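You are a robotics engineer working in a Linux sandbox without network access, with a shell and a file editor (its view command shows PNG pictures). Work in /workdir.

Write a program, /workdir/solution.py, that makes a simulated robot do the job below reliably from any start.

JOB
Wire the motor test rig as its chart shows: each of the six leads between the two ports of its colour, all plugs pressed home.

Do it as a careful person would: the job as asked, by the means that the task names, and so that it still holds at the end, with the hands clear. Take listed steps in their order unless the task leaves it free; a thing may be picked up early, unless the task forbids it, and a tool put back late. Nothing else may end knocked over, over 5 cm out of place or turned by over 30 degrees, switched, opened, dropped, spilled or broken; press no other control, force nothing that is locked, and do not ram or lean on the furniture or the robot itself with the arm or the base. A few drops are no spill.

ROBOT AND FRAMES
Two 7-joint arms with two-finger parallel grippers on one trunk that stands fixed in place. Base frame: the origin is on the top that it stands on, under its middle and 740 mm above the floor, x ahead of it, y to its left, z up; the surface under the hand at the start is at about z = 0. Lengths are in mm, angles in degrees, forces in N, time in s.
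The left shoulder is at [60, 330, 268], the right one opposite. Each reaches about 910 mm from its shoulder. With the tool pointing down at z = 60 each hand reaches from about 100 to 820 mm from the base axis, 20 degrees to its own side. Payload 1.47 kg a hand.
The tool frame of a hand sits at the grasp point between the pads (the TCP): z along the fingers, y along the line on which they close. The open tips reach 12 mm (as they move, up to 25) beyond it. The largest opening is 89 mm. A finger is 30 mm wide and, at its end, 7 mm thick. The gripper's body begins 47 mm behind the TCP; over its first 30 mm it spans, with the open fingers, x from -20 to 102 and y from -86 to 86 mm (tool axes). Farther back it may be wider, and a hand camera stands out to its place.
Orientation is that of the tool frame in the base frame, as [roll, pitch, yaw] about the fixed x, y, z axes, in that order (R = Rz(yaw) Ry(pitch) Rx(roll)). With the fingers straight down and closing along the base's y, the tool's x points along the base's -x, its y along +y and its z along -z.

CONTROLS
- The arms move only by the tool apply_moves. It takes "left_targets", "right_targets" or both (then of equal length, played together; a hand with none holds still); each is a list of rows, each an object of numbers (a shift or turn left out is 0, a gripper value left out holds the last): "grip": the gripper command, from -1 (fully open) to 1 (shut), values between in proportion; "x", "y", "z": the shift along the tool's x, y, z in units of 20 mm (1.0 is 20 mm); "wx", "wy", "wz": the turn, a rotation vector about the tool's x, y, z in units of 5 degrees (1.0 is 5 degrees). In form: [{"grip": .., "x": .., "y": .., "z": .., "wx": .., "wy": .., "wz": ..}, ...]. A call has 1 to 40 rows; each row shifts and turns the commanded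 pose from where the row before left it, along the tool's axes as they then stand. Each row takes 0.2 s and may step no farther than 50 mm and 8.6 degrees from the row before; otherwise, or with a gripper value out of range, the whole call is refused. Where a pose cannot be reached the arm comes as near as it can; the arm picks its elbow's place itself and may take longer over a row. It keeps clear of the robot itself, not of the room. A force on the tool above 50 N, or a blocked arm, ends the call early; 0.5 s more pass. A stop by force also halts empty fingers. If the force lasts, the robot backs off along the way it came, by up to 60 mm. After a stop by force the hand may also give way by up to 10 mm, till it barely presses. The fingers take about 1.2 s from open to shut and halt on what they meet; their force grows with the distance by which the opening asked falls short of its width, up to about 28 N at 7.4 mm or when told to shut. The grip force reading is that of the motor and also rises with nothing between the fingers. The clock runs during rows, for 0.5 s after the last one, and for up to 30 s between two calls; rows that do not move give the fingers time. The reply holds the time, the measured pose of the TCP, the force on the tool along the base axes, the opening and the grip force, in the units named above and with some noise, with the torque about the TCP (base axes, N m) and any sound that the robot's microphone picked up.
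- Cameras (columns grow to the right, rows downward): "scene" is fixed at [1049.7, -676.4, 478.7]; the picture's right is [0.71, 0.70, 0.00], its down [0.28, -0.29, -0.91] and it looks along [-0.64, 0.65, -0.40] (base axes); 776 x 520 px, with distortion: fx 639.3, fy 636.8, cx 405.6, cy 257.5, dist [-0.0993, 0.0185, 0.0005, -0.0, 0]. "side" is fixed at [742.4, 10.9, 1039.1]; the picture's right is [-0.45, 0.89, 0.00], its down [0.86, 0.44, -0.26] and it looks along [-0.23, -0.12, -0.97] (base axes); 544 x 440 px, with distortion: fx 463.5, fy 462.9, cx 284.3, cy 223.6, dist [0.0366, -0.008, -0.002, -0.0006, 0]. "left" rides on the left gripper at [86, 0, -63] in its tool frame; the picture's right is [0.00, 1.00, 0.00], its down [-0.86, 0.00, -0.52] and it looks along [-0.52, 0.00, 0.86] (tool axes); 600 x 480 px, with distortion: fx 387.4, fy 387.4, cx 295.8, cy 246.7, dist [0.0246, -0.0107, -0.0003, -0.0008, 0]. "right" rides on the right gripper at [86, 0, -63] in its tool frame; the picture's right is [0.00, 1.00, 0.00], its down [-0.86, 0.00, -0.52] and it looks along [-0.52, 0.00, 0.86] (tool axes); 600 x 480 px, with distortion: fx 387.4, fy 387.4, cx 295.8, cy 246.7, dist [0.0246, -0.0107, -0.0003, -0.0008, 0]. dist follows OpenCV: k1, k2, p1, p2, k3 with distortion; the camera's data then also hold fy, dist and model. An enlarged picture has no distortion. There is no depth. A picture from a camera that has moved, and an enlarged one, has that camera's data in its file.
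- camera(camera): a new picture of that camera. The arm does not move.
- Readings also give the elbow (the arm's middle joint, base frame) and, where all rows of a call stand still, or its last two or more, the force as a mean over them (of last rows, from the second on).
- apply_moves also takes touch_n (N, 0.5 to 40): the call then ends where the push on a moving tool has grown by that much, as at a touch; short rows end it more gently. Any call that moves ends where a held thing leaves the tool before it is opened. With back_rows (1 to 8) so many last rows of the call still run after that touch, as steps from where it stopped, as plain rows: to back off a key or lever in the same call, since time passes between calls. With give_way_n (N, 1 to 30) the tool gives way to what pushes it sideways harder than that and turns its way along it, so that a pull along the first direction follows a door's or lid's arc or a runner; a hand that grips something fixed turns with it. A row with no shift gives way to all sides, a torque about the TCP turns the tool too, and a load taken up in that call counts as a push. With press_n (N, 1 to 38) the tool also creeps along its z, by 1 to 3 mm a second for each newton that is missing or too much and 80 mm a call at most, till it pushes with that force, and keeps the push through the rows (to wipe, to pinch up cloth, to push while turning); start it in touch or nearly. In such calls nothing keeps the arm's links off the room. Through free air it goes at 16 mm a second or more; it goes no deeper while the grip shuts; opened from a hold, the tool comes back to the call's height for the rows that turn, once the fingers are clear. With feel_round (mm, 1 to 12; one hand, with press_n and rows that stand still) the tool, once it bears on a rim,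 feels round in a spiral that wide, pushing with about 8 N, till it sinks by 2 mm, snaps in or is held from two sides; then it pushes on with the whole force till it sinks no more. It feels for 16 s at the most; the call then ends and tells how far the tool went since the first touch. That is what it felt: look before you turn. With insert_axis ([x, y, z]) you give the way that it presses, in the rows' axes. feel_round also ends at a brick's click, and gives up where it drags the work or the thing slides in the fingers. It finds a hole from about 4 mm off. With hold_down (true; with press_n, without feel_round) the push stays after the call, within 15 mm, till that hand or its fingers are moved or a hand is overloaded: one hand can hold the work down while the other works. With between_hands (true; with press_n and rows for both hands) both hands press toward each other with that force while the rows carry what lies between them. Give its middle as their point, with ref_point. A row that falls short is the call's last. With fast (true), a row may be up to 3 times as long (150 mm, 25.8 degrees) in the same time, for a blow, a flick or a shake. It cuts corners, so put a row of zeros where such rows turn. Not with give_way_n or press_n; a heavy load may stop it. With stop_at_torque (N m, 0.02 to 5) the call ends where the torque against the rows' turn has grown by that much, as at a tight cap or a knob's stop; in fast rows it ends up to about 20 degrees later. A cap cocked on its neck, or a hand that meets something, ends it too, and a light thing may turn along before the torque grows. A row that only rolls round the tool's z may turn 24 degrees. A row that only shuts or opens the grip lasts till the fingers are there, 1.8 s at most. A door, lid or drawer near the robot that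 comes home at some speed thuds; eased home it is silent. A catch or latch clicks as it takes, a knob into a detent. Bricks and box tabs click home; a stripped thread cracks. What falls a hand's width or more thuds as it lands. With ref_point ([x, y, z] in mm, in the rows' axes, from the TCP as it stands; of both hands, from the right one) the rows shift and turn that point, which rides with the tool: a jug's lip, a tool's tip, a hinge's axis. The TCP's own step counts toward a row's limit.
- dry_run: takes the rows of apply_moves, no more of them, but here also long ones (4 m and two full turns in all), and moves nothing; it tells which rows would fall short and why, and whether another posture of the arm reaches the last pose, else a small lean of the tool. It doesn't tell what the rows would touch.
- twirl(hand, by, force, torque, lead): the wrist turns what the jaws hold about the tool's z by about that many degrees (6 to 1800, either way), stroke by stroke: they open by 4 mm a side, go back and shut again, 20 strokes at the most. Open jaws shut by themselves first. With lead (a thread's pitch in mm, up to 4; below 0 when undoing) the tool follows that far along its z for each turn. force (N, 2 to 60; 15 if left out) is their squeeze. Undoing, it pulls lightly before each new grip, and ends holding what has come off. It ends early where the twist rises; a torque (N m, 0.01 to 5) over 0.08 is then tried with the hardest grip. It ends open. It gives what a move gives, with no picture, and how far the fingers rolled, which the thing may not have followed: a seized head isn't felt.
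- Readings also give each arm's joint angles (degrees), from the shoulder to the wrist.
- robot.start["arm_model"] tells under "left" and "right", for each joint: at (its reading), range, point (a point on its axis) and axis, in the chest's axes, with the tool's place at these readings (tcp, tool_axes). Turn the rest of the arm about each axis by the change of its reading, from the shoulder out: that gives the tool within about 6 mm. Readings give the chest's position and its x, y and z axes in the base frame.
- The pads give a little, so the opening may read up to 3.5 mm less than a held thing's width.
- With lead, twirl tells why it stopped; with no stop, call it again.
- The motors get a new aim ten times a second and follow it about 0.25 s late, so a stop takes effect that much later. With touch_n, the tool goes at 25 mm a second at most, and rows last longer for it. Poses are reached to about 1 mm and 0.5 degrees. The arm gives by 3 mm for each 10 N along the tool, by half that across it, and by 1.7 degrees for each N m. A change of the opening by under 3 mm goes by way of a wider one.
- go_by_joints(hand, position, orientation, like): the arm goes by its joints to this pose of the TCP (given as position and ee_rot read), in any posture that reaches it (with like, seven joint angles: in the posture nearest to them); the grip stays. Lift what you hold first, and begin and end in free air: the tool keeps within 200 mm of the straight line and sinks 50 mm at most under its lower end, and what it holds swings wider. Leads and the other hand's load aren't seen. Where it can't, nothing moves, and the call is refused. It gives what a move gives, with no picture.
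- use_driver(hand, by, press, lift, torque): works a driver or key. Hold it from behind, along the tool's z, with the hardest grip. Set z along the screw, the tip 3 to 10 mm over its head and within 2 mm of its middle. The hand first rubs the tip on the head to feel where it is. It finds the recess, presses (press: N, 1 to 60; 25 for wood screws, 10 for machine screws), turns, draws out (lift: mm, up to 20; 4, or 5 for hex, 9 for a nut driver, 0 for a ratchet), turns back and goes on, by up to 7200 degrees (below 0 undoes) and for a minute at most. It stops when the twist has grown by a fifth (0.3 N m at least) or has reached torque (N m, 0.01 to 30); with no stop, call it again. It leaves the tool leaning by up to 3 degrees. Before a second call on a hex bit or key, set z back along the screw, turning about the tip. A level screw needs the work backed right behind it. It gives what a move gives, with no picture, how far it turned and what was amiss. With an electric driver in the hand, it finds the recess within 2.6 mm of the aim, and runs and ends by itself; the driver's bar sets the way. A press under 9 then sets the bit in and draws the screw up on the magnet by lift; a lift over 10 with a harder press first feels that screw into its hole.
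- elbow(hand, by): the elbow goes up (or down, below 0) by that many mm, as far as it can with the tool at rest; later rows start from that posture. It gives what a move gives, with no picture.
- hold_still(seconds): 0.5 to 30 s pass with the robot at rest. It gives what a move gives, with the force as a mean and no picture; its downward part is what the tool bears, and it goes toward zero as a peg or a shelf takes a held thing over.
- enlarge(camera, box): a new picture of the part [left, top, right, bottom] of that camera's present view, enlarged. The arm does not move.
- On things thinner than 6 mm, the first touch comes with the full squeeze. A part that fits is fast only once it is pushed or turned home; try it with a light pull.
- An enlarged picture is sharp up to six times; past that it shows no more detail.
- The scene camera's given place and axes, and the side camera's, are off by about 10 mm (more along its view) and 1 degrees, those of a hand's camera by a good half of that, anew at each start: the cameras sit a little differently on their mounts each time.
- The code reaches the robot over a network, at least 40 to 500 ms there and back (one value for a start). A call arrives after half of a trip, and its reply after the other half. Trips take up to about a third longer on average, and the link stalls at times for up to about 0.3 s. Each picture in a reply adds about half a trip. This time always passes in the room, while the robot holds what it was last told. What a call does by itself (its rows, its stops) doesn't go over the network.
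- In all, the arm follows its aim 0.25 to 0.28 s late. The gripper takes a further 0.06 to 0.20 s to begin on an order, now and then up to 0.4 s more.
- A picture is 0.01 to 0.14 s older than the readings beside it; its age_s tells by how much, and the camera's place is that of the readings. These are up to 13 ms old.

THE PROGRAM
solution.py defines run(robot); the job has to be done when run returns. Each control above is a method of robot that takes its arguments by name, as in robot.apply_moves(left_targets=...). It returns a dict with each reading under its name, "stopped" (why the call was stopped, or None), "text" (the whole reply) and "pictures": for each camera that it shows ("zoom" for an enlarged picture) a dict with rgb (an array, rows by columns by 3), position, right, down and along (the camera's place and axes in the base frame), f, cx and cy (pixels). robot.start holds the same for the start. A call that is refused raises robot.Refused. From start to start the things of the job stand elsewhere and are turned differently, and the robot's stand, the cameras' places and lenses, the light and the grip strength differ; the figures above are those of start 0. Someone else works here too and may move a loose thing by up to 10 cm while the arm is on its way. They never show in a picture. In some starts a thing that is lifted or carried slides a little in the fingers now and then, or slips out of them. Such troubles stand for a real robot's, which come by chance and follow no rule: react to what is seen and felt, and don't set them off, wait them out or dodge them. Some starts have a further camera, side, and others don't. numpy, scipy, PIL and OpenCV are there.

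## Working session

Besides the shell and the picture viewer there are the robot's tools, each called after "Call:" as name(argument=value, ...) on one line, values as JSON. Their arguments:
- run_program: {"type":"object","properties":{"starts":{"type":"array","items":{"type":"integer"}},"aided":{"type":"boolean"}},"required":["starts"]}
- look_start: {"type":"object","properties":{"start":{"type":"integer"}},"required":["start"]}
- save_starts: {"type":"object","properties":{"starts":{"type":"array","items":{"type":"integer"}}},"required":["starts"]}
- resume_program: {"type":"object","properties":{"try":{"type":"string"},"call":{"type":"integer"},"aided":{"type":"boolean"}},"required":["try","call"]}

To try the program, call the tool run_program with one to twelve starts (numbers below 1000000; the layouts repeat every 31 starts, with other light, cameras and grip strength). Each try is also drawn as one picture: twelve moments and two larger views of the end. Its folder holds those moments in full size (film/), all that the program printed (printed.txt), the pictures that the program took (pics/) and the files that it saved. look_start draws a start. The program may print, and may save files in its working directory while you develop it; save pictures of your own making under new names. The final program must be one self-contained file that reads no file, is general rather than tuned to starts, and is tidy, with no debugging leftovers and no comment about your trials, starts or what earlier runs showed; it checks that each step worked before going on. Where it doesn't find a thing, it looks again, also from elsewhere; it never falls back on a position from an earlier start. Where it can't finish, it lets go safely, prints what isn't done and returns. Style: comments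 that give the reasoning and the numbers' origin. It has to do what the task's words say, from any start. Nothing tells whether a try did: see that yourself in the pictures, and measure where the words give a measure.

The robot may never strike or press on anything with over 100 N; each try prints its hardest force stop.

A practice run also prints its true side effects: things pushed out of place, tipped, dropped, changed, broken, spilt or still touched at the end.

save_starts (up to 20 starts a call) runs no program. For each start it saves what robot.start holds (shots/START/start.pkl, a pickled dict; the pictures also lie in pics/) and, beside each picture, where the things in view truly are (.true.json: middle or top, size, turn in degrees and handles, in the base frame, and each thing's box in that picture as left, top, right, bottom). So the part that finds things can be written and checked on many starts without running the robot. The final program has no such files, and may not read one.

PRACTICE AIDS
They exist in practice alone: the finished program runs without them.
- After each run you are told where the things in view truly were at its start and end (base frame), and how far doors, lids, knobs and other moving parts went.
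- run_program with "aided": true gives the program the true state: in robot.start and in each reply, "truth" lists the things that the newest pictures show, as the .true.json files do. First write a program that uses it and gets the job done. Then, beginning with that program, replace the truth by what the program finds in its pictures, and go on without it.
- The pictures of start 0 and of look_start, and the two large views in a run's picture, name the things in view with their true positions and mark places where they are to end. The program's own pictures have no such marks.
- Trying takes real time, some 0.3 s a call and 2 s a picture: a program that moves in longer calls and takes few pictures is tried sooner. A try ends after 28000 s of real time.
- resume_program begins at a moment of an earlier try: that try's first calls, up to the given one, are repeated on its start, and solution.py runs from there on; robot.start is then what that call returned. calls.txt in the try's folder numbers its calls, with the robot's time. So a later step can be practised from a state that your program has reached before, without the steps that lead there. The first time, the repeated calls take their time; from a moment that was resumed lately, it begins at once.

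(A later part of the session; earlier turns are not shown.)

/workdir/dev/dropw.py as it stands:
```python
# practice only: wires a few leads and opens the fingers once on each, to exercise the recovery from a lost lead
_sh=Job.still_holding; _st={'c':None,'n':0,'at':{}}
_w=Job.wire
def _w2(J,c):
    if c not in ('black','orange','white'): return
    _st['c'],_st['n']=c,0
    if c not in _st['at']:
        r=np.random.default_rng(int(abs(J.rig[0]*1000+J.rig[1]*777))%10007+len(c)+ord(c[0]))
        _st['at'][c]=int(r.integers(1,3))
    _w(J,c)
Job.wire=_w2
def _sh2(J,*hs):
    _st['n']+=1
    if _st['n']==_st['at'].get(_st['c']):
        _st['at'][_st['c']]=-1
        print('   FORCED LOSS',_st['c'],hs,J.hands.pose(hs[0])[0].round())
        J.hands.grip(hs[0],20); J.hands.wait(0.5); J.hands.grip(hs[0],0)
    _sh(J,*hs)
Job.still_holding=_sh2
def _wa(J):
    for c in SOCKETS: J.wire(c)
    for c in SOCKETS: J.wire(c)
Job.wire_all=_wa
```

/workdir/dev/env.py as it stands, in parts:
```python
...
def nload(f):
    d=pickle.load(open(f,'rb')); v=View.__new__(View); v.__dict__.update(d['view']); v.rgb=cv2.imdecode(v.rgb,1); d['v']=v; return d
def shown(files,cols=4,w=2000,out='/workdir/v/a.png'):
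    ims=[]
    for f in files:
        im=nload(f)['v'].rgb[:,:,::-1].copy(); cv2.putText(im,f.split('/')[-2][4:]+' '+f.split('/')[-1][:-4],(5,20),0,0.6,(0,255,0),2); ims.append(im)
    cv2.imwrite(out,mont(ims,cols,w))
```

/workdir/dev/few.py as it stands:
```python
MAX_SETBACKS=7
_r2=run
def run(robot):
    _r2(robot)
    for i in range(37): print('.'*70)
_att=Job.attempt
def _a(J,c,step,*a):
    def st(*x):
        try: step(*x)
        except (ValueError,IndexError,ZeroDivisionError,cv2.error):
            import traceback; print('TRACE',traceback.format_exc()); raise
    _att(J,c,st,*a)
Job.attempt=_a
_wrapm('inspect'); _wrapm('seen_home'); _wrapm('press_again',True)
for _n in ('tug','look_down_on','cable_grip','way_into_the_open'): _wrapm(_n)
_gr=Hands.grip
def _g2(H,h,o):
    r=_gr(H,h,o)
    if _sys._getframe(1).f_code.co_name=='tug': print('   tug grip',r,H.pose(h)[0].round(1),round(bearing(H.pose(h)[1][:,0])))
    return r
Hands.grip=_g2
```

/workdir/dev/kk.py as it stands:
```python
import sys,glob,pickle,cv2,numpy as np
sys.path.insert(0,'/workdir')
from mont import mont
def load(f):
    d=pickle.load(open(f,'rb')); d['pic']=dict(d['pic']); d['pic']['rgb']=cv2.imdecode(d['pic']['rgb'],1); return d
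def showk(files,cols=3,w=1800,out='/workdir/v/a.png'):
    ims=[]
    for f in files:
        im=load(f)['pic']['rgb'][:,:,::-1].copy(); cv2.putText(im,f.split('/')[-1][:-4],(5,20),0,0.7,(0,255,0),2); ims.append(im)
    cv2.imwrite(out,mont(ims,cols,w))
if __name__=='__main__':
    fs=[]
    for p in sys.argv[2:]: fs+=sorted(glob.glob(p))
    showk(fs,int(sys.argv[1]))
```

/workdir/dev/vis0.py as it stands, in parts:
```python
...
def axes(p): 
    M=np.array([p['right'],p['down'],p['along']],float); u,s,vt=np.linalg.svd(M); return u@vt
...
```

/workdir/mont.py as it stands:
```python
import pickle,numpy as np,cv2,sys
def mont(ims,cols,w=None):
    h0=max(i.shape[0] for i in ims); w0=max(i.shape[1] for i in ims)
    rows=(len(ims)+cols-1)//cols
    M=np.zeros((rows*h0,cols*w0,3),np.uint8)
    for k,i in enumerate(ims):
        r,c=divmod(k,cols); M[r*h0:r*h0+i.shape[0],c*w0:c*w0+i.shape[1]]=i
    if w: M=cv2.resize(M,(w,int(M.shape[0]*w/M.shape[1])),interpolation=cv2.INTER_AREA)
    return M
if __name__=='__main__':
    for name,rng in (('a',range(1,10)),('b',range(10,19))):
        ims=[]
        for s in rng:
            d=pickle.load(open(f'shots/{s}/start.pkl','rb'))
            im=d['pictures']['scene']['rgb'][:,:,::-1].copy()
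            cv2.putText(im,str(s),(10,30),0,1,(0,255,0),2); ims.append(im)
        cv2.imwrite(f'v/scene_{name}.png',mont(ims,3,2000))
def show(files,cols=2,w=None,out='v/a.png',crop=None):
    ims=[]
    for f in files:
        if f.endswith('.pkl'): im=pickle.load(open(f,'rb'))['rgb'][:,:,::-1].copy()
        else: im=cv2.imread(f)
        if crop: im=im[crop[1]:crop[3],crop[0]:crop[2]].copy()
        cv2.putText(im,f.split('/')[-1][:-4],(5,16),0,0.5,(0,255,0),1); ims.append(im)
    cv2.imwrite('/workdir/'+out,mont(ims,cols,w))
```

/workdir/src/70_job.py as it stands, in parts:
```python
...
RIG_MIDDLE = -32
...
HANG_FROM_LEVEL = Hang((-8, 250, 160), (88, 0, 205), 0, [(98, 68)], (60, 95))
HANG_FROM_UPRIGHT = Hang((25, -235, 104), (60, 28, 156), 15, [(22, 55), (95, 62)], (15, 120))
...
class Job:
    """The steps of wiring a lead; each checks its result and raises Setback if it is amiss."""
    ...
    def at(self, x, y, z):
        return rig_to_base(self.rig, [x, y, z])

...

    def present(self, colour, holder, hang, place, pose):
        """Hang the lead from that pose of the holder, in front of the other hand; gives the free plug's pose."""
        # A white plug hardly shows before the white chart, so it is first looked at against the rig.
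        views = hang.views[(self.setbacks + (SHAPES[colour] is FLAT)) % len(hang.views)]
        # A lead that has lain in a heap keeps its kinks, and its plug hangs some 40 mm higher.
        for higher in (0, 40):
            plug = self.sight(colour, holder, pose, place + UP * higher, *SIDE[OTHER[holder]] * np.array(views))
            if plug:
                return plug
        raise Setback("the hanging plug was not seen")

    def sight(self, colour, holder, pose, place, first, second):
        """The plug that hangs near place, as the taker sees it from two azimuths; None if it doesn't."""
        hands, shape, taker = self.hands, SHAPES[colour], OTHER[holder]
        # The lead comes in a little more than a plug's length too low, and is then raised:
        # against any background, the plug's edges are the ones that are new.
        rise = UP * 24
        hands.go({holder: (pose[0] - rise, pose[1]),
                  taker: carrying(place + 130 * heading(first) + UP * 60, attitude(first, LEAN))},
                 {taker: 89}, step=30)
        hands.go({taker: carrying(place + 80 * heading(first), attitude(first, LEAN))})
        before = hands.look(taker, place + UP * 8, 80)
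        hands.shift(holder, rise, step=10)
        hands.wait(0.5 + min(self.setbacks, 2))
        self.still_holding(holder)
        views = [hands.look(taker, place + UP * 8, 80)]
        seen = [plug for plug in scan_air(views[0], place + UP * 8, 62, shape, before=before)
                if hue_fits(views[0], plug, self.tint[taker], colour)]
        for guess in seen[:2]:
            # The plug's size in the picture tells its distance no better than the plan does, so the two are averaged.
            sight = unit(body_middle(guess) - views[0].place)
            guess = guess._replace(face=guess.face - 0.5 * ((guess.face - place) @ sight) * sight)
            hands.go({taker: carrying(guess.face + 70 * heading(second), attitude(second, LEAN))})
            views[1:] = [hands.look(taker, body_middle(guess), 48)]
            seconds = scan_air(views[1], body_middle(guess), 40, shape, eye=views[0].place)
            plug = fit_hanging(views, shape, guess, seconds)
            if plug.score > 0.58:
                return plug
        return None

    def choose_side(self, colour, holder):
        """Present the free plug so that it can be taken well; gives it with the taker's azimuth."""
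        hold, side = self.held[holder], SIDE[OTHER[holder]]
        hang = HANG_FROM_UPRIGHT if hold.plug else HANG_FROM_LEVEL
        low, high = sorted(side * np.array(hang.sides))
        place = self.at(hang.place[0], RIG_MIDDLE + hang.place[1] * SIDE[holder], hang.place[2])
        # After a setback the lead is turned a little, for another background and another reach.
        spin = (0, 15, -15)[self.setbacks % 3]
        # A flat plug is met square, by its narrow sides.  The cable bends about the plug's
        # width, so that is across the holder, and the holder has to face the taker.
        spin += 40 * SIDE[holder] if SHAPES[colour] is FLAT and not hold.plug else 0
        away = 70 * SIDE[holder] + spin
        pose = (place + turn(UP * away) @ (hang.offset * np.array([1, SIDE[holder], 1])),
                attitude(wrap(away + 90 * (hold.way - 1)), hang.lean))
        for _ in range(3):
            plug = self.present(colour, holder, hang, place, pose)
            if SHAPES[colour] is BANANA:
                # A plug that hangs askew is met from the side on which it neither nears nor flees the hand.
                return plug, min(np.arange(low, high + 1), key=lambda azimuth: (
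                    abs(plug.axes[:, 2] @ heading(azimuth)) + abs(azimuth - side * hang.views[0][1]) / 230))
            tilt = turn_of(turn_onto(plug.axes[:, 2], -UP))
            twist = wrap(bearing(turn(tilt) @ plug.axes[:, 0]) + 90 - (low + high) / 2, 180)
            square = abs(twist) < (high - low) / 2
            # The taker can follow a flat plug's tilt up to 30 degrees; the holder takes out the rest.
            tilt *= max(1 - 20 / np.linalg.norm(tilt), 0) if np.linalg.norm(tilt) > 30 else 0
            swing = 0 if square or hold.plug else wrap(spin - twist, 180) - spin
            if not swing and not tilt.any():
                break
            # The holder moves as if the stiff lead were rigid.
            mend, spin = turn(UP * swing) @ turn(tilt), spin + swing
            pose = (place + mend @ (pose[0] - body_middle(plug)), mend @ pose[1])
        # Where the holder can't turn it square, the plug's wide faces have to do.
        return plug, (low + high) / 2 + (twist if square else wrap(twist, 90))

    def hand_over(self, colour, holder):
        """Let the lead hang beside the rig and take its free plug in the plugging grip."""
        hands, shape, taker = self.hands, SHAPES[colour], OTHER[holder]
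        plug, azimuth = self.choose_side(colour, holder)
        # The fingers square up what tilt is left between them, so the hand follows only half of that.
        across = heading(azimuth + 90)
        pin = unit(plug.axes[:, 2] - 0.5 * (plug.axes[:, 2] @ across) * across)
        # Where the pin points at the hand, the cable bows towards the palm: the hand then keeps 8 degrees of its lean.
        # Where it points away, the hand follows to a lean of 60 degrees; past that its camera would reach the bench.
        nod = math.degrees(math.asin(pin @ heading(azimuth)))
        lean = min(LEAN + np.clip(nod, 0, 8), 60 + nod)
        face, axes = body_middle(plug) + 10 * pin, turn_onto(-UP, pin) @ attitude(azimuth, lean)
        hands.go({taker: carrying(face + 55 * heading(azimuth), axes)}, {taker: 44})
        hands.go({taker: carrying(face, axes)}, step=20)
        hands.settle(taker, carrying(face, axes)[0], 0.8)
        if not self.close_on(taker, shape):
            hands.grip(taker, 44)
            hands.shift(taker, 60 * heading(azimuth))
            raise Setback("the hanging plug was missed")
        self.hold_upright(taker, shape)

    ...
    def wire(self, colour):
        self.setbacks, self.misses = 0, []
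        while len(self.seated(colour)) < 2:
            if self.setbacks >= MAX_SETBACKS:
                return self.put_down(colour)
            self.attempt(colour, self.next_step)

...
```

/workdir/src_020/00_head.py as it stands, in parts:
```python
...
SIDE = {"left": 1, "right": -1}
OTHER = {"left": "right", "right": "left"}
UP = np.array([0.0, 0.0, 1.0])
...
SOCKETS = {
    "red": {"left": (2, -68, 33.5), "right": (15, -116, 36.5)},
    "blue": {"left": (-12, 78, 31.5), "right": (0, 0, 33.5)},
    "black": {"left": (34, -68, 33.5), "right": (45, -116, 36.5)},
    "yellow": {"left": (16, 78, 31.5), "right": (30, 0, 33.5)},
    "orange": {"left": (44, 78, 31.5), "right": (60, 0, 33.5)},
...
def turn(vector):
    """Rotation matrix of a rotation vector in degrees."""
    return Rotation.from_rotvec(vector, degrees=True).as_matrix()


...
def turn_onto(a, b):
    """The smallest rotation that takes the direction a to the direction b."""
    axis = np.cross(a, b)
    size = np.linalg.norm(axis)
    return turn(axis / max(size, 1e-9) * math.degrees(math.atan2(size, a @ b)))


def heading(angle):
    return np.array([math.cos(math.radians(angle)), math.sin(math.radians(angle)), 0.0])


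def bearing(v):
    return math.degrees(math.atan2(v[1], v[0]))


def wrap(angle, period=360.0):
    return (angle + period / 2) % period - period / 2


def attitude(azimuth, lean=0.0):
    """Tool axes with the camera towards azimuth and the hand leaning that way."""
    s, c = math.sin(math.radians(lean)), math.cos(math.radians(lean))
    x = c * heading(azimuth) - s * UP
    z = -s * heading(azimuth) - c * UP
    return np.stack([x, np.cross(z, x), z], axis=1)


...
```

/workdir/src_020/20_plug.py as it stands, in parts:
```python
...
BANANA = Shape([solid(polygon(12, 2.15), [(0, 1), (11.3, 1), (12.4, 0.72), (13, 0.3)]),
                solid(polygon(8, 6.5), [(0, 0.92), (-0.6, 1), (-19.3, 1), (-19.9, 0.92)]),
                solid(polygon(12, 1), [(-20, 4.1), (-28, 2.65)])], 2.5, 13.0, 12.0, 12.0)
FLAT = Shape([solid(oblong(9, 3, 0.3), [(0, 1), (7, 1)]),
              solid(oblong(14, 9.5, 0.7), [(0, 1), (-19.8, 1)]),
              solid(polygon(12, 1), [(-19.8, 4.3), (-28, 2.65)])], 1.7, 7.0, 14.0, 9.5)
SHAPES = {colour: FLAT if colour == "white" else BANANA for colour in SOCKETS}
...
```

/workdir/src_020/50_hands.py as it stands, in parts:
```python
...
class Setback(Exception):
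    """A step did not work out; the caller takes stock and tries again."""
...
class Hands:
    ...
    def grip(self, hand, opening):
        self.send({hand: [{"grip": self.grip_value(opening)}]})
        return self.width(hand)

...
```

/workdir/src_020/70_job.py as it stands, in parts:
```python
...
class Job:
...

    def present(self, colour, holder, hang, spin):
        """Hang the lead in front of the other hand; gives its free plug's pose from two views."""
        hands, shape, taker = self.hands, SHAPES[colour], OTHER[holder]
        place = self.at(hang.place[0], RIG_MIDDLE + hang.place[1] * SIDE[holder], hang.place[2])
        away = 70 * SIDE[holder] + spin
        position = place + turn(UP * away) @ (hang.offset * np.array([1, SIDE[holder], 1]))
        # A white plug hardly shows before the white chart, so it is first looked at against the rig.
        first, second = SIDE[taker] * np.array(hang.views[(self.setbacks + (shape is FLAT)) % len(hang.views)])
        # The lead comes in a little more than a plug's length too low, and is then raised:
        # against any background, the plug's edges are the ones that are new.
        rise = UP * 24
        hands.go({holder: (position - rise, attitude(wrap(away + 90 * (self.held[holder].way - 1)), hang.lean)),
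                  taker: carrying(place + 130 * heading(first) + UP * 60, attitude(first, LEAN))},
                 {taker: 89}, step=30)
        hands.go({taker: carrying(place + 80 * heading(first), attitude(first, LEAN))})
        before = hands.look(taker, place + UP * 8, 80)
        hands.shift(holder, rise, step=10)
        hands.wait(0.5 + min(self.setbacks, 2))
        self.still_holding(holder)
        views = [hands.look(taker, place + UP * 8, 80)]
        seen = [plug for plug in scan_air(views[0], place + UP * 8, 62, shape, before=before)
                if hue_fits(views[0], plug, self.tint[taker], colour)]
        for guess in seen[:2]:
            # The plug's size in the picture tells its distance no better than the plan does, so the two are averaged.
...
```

```bash
cd /workdir && for s in 62 68; do echo "=========== $s"; awk '/FORCED LOSS white/{f=1} f' runs/021_start$s/printed.txt | grep -v '^\.\.\.' | grep -vE "seen_home|black|-> \[\] $|straddle|spot|^  +\[|changed by|tug grip|way_into|cable_grip" | cut -c1-150 | tail -n +$([ $s = 62 ] && echo 27 || echo 1) | head -36; done; for s in 64 65; do echo == $s; grep -E "hand_over white|put_down|not seen|close_on" runs/021_start$s/printed.txt | tail -22 | cut -c1-50 | tr '\n' ';'; done
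```

```text
=========== 62
>> 569 875.6 plug_in white left elb 497 460
   572 measure white left -> P([524.7  59.1  68.2] pin[-0.56  0.06 -0.82] w-87 s0.58) inhand [-1.7 -1.9 -4.7] [-0.58 -0.06  0.11]
>> 572 878.1 drop_end left elb 436 485
white lead: the plug does not sit right in the fingers
>> 577 893.0 unplug white right elb 476 492
>> 579 896.8 grip_standing white right 0 elb 560 430
   584 close_on right  -> True 14.1
   # 585 906.7 apply_moves pop 
>> 586 910.5 hand_over white right elb 560 450
   596 present white right  [474.9 182.4 104. ] (array([486.37, 117.16, 260.  ]), array([[ 0.55, -0.82, -0.15],
white lead: the hanging plug was not seen
>> 619 1029.8 hand_over white right elb 550 552
   629 present white right  [474.9 182.4 104. ] (array([452.23, 120.15, 260.  ]), array([[ 0.08, -1.  , -0.02],
white lead: the hanging plug was not seen
>> 652 1150.2 hand_over white right elb 545 560
white lead: the hanging plug was not seen
>> 674 1234.8 put_down white elb 555 511
   704 close_on right  -> False 0.1
   737 close_on right  -> True 12.2
   751 close_on left  -> True 13.4
>> 751 1381.0 drop_end right elb 409 562
   765 close_on right  -> True 12.5
   # 775 1416.7 apply_moves snap 
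   # 790 1433.4 apply_moves snap 
>> 796 1439.9 pick white elb 470 552
   803 look_down_on white rightP([ 521.7 -342.8    5.6] pin[-0.89 -0.44  0.03] w-63 s0.87) -> P([ 521.8 -342.9    5.4] pin[-0.9  -0.45 -0.01] w-64 s0.
   808 close_on right  -> False 17.5
white lead: the fingers did not close on the plug
>> 811 1471.0 pick white elb 553 559
   818 look_down_on white rightP([ 423.5 -348.7    4.8] pin[ 0.18 -0.98  0.02] w-173 s0.86) -> P([ 424.6 -348.6    6. ] pin[ 0.17 -0.98 -0.01] w-167 s
   823 close_on right  -> True 10.1
>> 825 1498.4 hand_over white right elb 552 554
white lead: the hanging plug was not seen
>> 847 1585.2 hand_over white right elb 514 558
white lead: the hanging plug was not seen
>> 869 1670.6 hand_over white right elb 520 547
=========== 68
   FORCED LOSS white ('left',) [ 467. -172.  260.]
   # 320 548.0 apply_moves thud 
white lead: a plug slipped out of the fingers
>> 325 555.6 pick white elb 491 564
   334 look_down_on white rightP([ 432.8 -237.2    2.2] pin[-0.76  0.65  0.01] w-129 s0.89) -> P([ 434.3 -237.2    6. ] pin[-0.76  0.65  0.01] w-128 s
   347 tug white right P([ 434.3 -237.2    6. ] pin[-0.76  0.65  0.01] w-128 s0.88) -> True 
>> 347 599.0 pick white elb 557 555
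   356 look_down_on white rightP([ 552.2 -217.4    3.1] pin[-0.83  0.55  0.01] w53 s0.86) -> P([ 552.6 -218.1    4. ] pin[-0.84  0.55  0.03] w49 s0.85
   371 close_on right  -> False 0.3
white lead: the fingers did not close on the plug
>> 374 640.5 pick white elb 556 538
white lead: the plug is not where it seemed to be
>> 384 660.2 pick white elb 559 556
white lead: the plug is not where it seemed to be
>> 393 679.6 pick white elb 557 555
   402 look_down_on white rightP([ 560.9 -205.1    0.9] pin[-0.86  0.51  0.02] w55 s0.86) -> P([ 560.7 -206.7    4.4] pin[-0.85  0.52 -0.01] w61 s0.60
   415 tug white right P([ 560.7 -206.7    4.4] pin[-0.85  0.52 -0.01] w61 s0.60) -> True 
>> 415 717.2 pick white elb 558 504
   423 look_down_on white rightP([ 560.5 -208.5   13.7] pin[-0.81  0.56 -0.14] w73 s0.76) -> P([ 561.7 -206.4    3.9] pin[-0.85  0.52  0.02] w55 s0.87
   435 close_on right  -> True 10.3
>> 437 755.6 hand_over white right elb 558 515
   445 present white right  [ 441.4 -254.2  160. ] (array([ 411.31, -336.94,  365.  ]), array([[ 0.34,  0.94, -0.  ],
   451 close_on left  -> True 14.1
>> 451 788.9 drop_end right elb 442 545
>> 454 792.5 hand_over white left elb 453 538
   462 present white left  [ 474.3 -239.   104. ] (array([ 468.52, -173.09,  260.  ]), array([[ 0.33,  0.94, -0.09],
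   # 463 823.4 apply_moves None stopped in row 7 (left hand): the arm was blocked (upper arm on something o
   GO FAIL left [ 550. -183.  208.] off [-16.7   5.3  22.4] [ 3.6 -4.3 -1.2] [16.8, 59.5, 51.4, 46.0, -11.3, 82.0, 119.5]
   GO FAIL right [ 463. -373.  197.] off [  4.3  23.3 -17.5] [ 3.5 -0.2  7.3] [-94.5, -8.5, 76.2, 128.4, 36.5, 69.6, 49.5]
white lead: stopped in row 7 (left hand): the arm was blocked (upper arm on something outside); the commanded pose is now the measured one
>> 466 827.6 put_down white elb 389 557
>> 474 861.4 pick white elb 554 532
   486 look_down_on white leftP([512.8 283.6   4.3] pin[-0.97 -0.21  0.09] w-82 s0.88) -> P([513.  284.1   7.5] pin[-0.97 -0.19  0.14] w-81 s0.67) 
   493 close_on left  -> False 16.9
white lead: the fingers did not close on the plug
>> 496 898.3 pick white elb 565 533
== 64
>> 475 957.6 hand_over white left elb 447 553;>> 488 992.1 hand_over white left elb 349 510;white lead: the hanging plug was not seen;>> 510 1079.7 put_down white elb 515 564;   552 close_on left  -> True 10.0;>> 554 1175.2 hand_over white left elb 548 524;white lead: the hanging plug was not seen;>> 585 1295.6 hand_over white left elb 552 515;white lead: the hanging plug was not seen;>> 607 1387.9 hand_over white left elb 548 503;white lead: the hanging plug was not seen;>> 630 1483.3 hand_over white left elb 536 480;white lead: the hanging plug was not seen;>> 652 1575.1 hand_over white left elb 521 485;white lead: the hanging plug was not seen;>> 674 1666.4 hand_over white left elb 544 482;white lead: the hanging plug was not seen;>> 696 1753.5 put_down white elb 534 478;Not sure: the black lead's left plug was pressed i;Not sure: the black lead's right plug was pressed ;Not sure: the orange lead's left plug was pressed ;Not sure: the orange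 lead's right plug was pressed;== 65
>> 493 940.0 hand_over white left elb 356 535;>> 506 973.6 put_down white elb 331 563;   535 close_on left  -> True 10.1;>> 537 1041.4 hand_over white left elb 552 541;white lead: the hanging plug was not seen;>> 565 1139.1 hand_over white left elb 557 510;white lead: the hanging plug was not seen;>> 587 1220.9 hand_over white left elb 513 537;white lead: the hanging plug was not seen;>> 608 1303.8 hand_over white left elb 544 536;white lead: the hanging plug was not seen;>> 630 1385.5 hand_over white left elb 533 530;white lead: the hanging plug was not seen;>> 651 1468.4 hand_over white left elb 517 545;white lead: the hanging plug was not seen;>> 672 1548.3 hand_over white left elb 544 542;white lead: the hanging plug was not seen;>> 694 1628.5 put_down white elb 532 539;Not sure: the black lead's left plug was pressed i;Not sure: the black lead's right plug was pressed ;Not sure: the orange lead's left plug was pressed ;Not sure: the orange lead's right plug was pressed;
```

```bash
cd /workdir && cat > /tmp/a.py <<'E'
exec(open('/workdir/dev/env.py').read())
sel=[]; num=lambda f:int(f.split('/')[-1][1:5])
for s,rng in ((62,(826,846)),(64,(555,584)),(65,(538,564)),(62,(597,618))):
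    d=f'/workdir/runs/021_start{s}/'
    fs=[f for f in sorted(glob.glob(d+'k0*.pkl')) if rng[0]<=num(f)<=rng[1] and 'sight' in f]
    # first view after the rise at both heights, and the second view after each
    firsts=[i for i,f in enumerate(fs) if i and num(f)-num(fs[i-1])==3 and np.linalg.norm(nload(f)['v'].place-nload(fs[i-1])['v'].place)<1][:2]
    for i in firsts: sel+=fs[i:i+2]
shown(sel[:16],4,1700)
E
python3 /tmp/a.py
```

```text
(no output)
```

View /workdir/v/a.png

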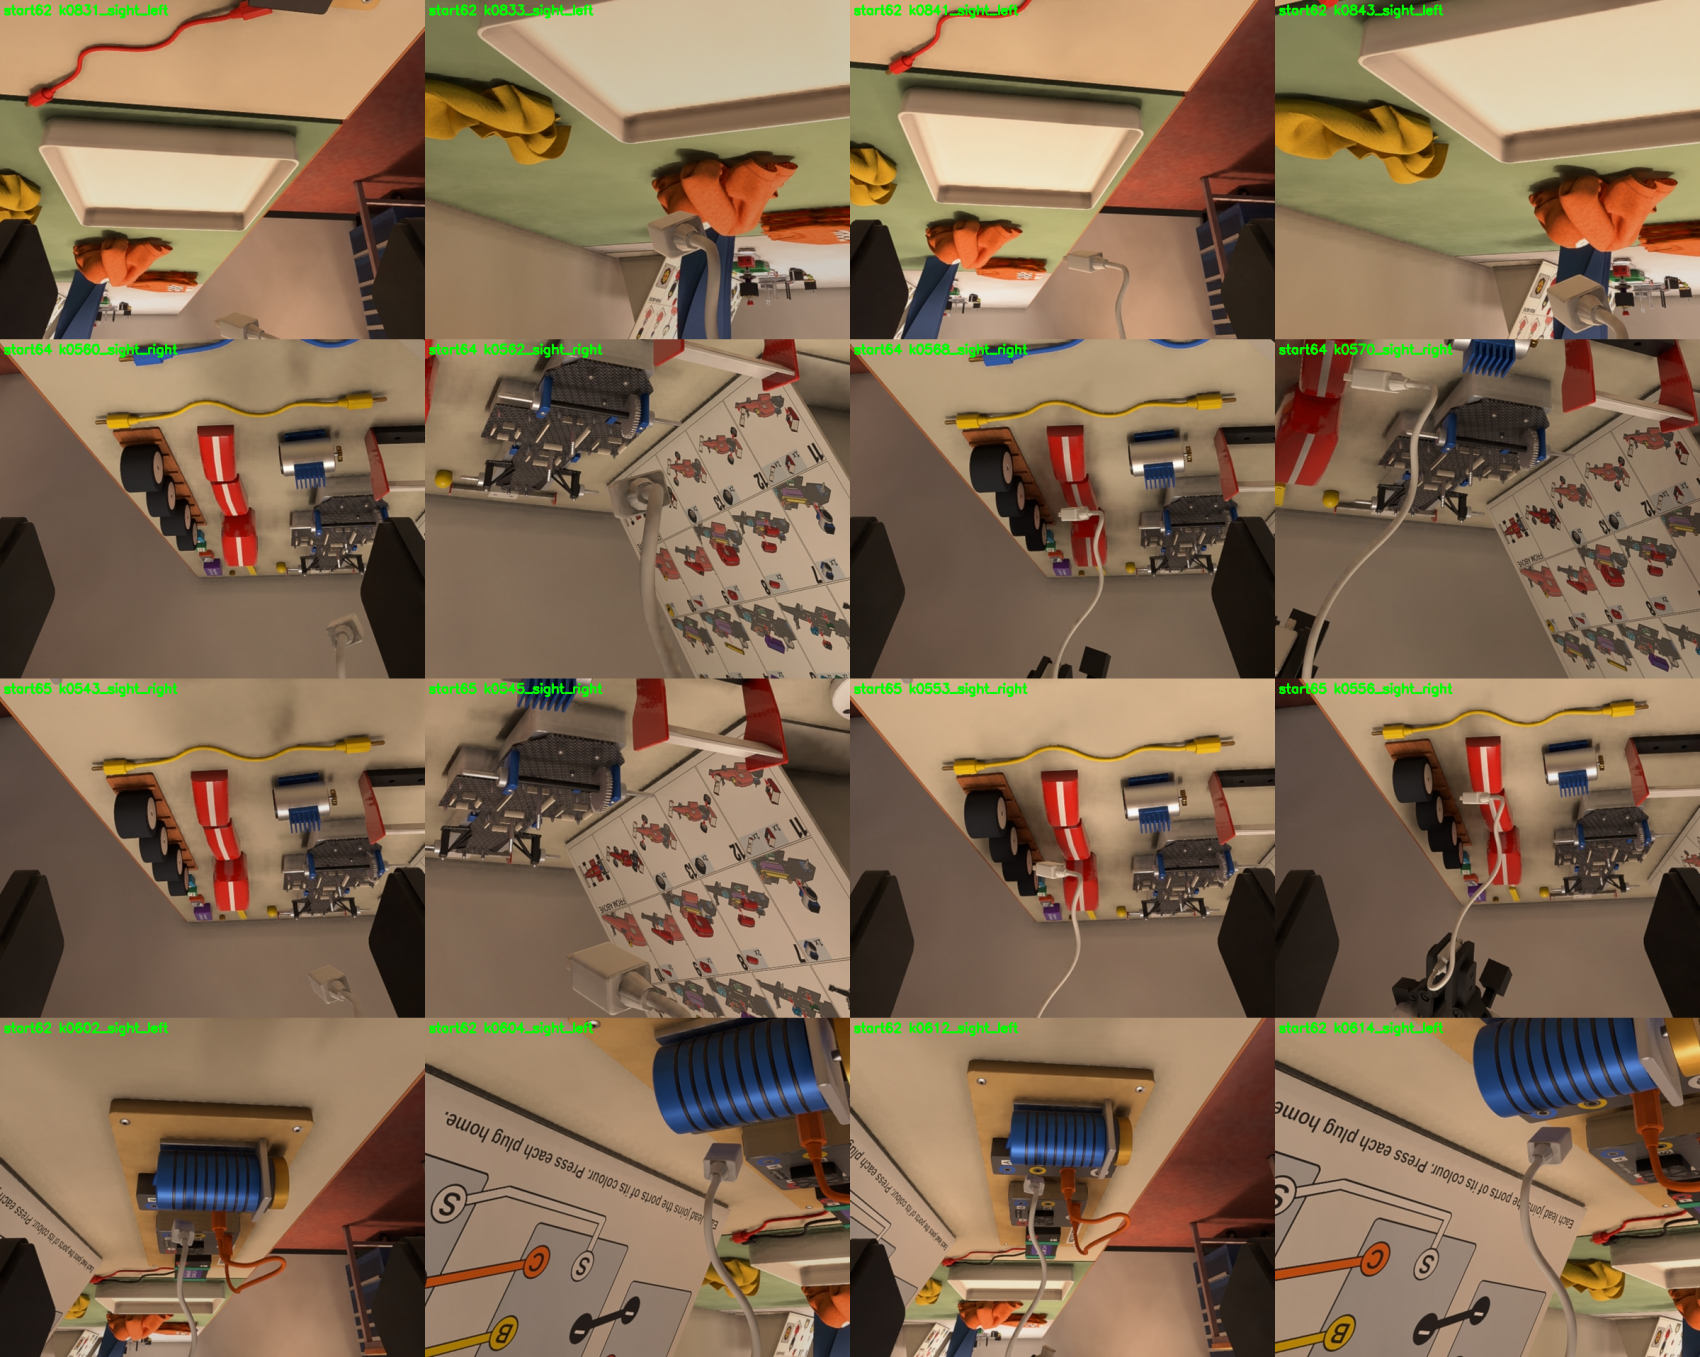

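```bash
cd /workdir && python3 - <<'E'
p='src/70_job.py'; s=open(p).read()
a=s.index('    def present(self, colour, holder, hang, place, pose):'); b=s.index('    def sight(self')
s=s[:a]+'''    def present(self, colour, holder, hang, spin):
        """Hang the lead in front of the other hand, turned by spin; gives its free plug's pose."""
        place = self.at(hang.place[0], RIG_MIDDLE + hang.place[1] * SIDE[holder], hang.place[2])
        away = 70 * SIDE[holder] + spin
        pose = (place + turn(UP * away) @ (hang.offset * np.array([1, SIDE[holder], 1])),
                attitude(wrap(away + 90 * (self.held[holder].way - 1)), hang.lean))
        # A white plug hardly shows before the white chart, so it is first looked at against the rig.
        views = hang.views[(self.setbacks + (SHAPES[colour] is FLAT)) % len(hang.views)]
        # A cable keeps the kinks that it is given, and its plug then hangs some 40 mm higher.
        for higher in (0, 40):
            plug = self.sight(colour, holder, pose, place + UP * higher, *SIDE[OTHER[holder]] * np.array(views))
            if plug:
                return plug
        raise Setback("the hanging plug was not seen")

'''+s[b:]
a=s.index('    def choose_side(self'); b=s.index('    def hand_over(self')
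s=s[:a]+'''    def choose_side(self, colour, holder):
        """Present the free plug so that it can be taken well; gives it with the taker's azimuth."""
        hang, side = HANG_FROM_UPRIGHT if self.held[holder].plug else HANG_FROM_LEVEL, SIDE[OTHER[holder]]
        low, high = sorted(side * np.array(hang.sides))
        # After a setback the lead is turned a little, for another background and another reach.
        spin = (0, 15, -15)[self.setbacks % 3]
        if SHAPES[colour] is BANANA:
            plug = self.present(colour, holder, hang, spin)
            # A plug that hangs askew is met from the side on which it neither nears nor flees the hand.
            return plug, min(np.arange(low, high + 1), key=lambda azimuth: (
                abs(plug.axes[:, 2] @ heading(azimuth)) + abs(azimuth - side * hang.views[0][1]) / 230))
        # A flat plug is met square, by its narrow sides.  The cable bends about the plug's
        # width, so that is across the holder, and the holder has to face the taker.
        spin += 0 if self.held[holder].plug else 40 * SIDE[holder]
        middle, reach = (low + high) / 2, (high - low) / 2
        for _ in range(3):
            plug = self.present(colour, holder, hang, spin)
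            width = bearing(turn_onto(plug.axes[:, 2], -UP) @ plug.axes[:, 0])
            nod, sway = (abs(plug.axes[:, 2] @ heading(width + angle)) for angle in (90, 0))
            # Where it would near or flee the hand by over 27 degrees, its wide faces are the better grip.
            twist = wrap(width + (0 if nod > max(sway, 0.45) else 90) - middle, 180)
            if abs(twist) < reach or self.held[holder].plug:
                break
            spin = wrap(spin - twist, 180)
        # The pads square up a plug that is 25 degrees off; past that, its other pair of faces has to do.
        return plug, middle + np.clip(twist if abs(twist) < reach + 25 else wrap(twist, 90), -reach, reach)

'''+s[b:]
open(p,'w').write(s)
E
sed -i "s/    if c not in ('black','orange','white'): return/    if c not in ('white',): return/; s/r.integers(1,3)/r.integers(2,3)/" dev/dropw.py
sed -i 's/for i in range(37): print/for i in range(0): print/' dev/few.py
python3 - <<'E'
p='/workdir/dev/dropw.py'; s=open(p).read()
s=s.replace("""    for c in SOCKETS: J.wire(c)
    for c in SOCKETS: J.wire(c)
""","""    for c in SOCKETS: J.wire(c)
""")
s+='''
Job.report=lambda J:print('\\n'*70,'RESULT',sorted(J.home))
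'''
open(p,'w').write(s)
E
./build.sh dev/few.py dev/dropw.py && python3 -c "import solution"
```

```text
1695 solution.py
```

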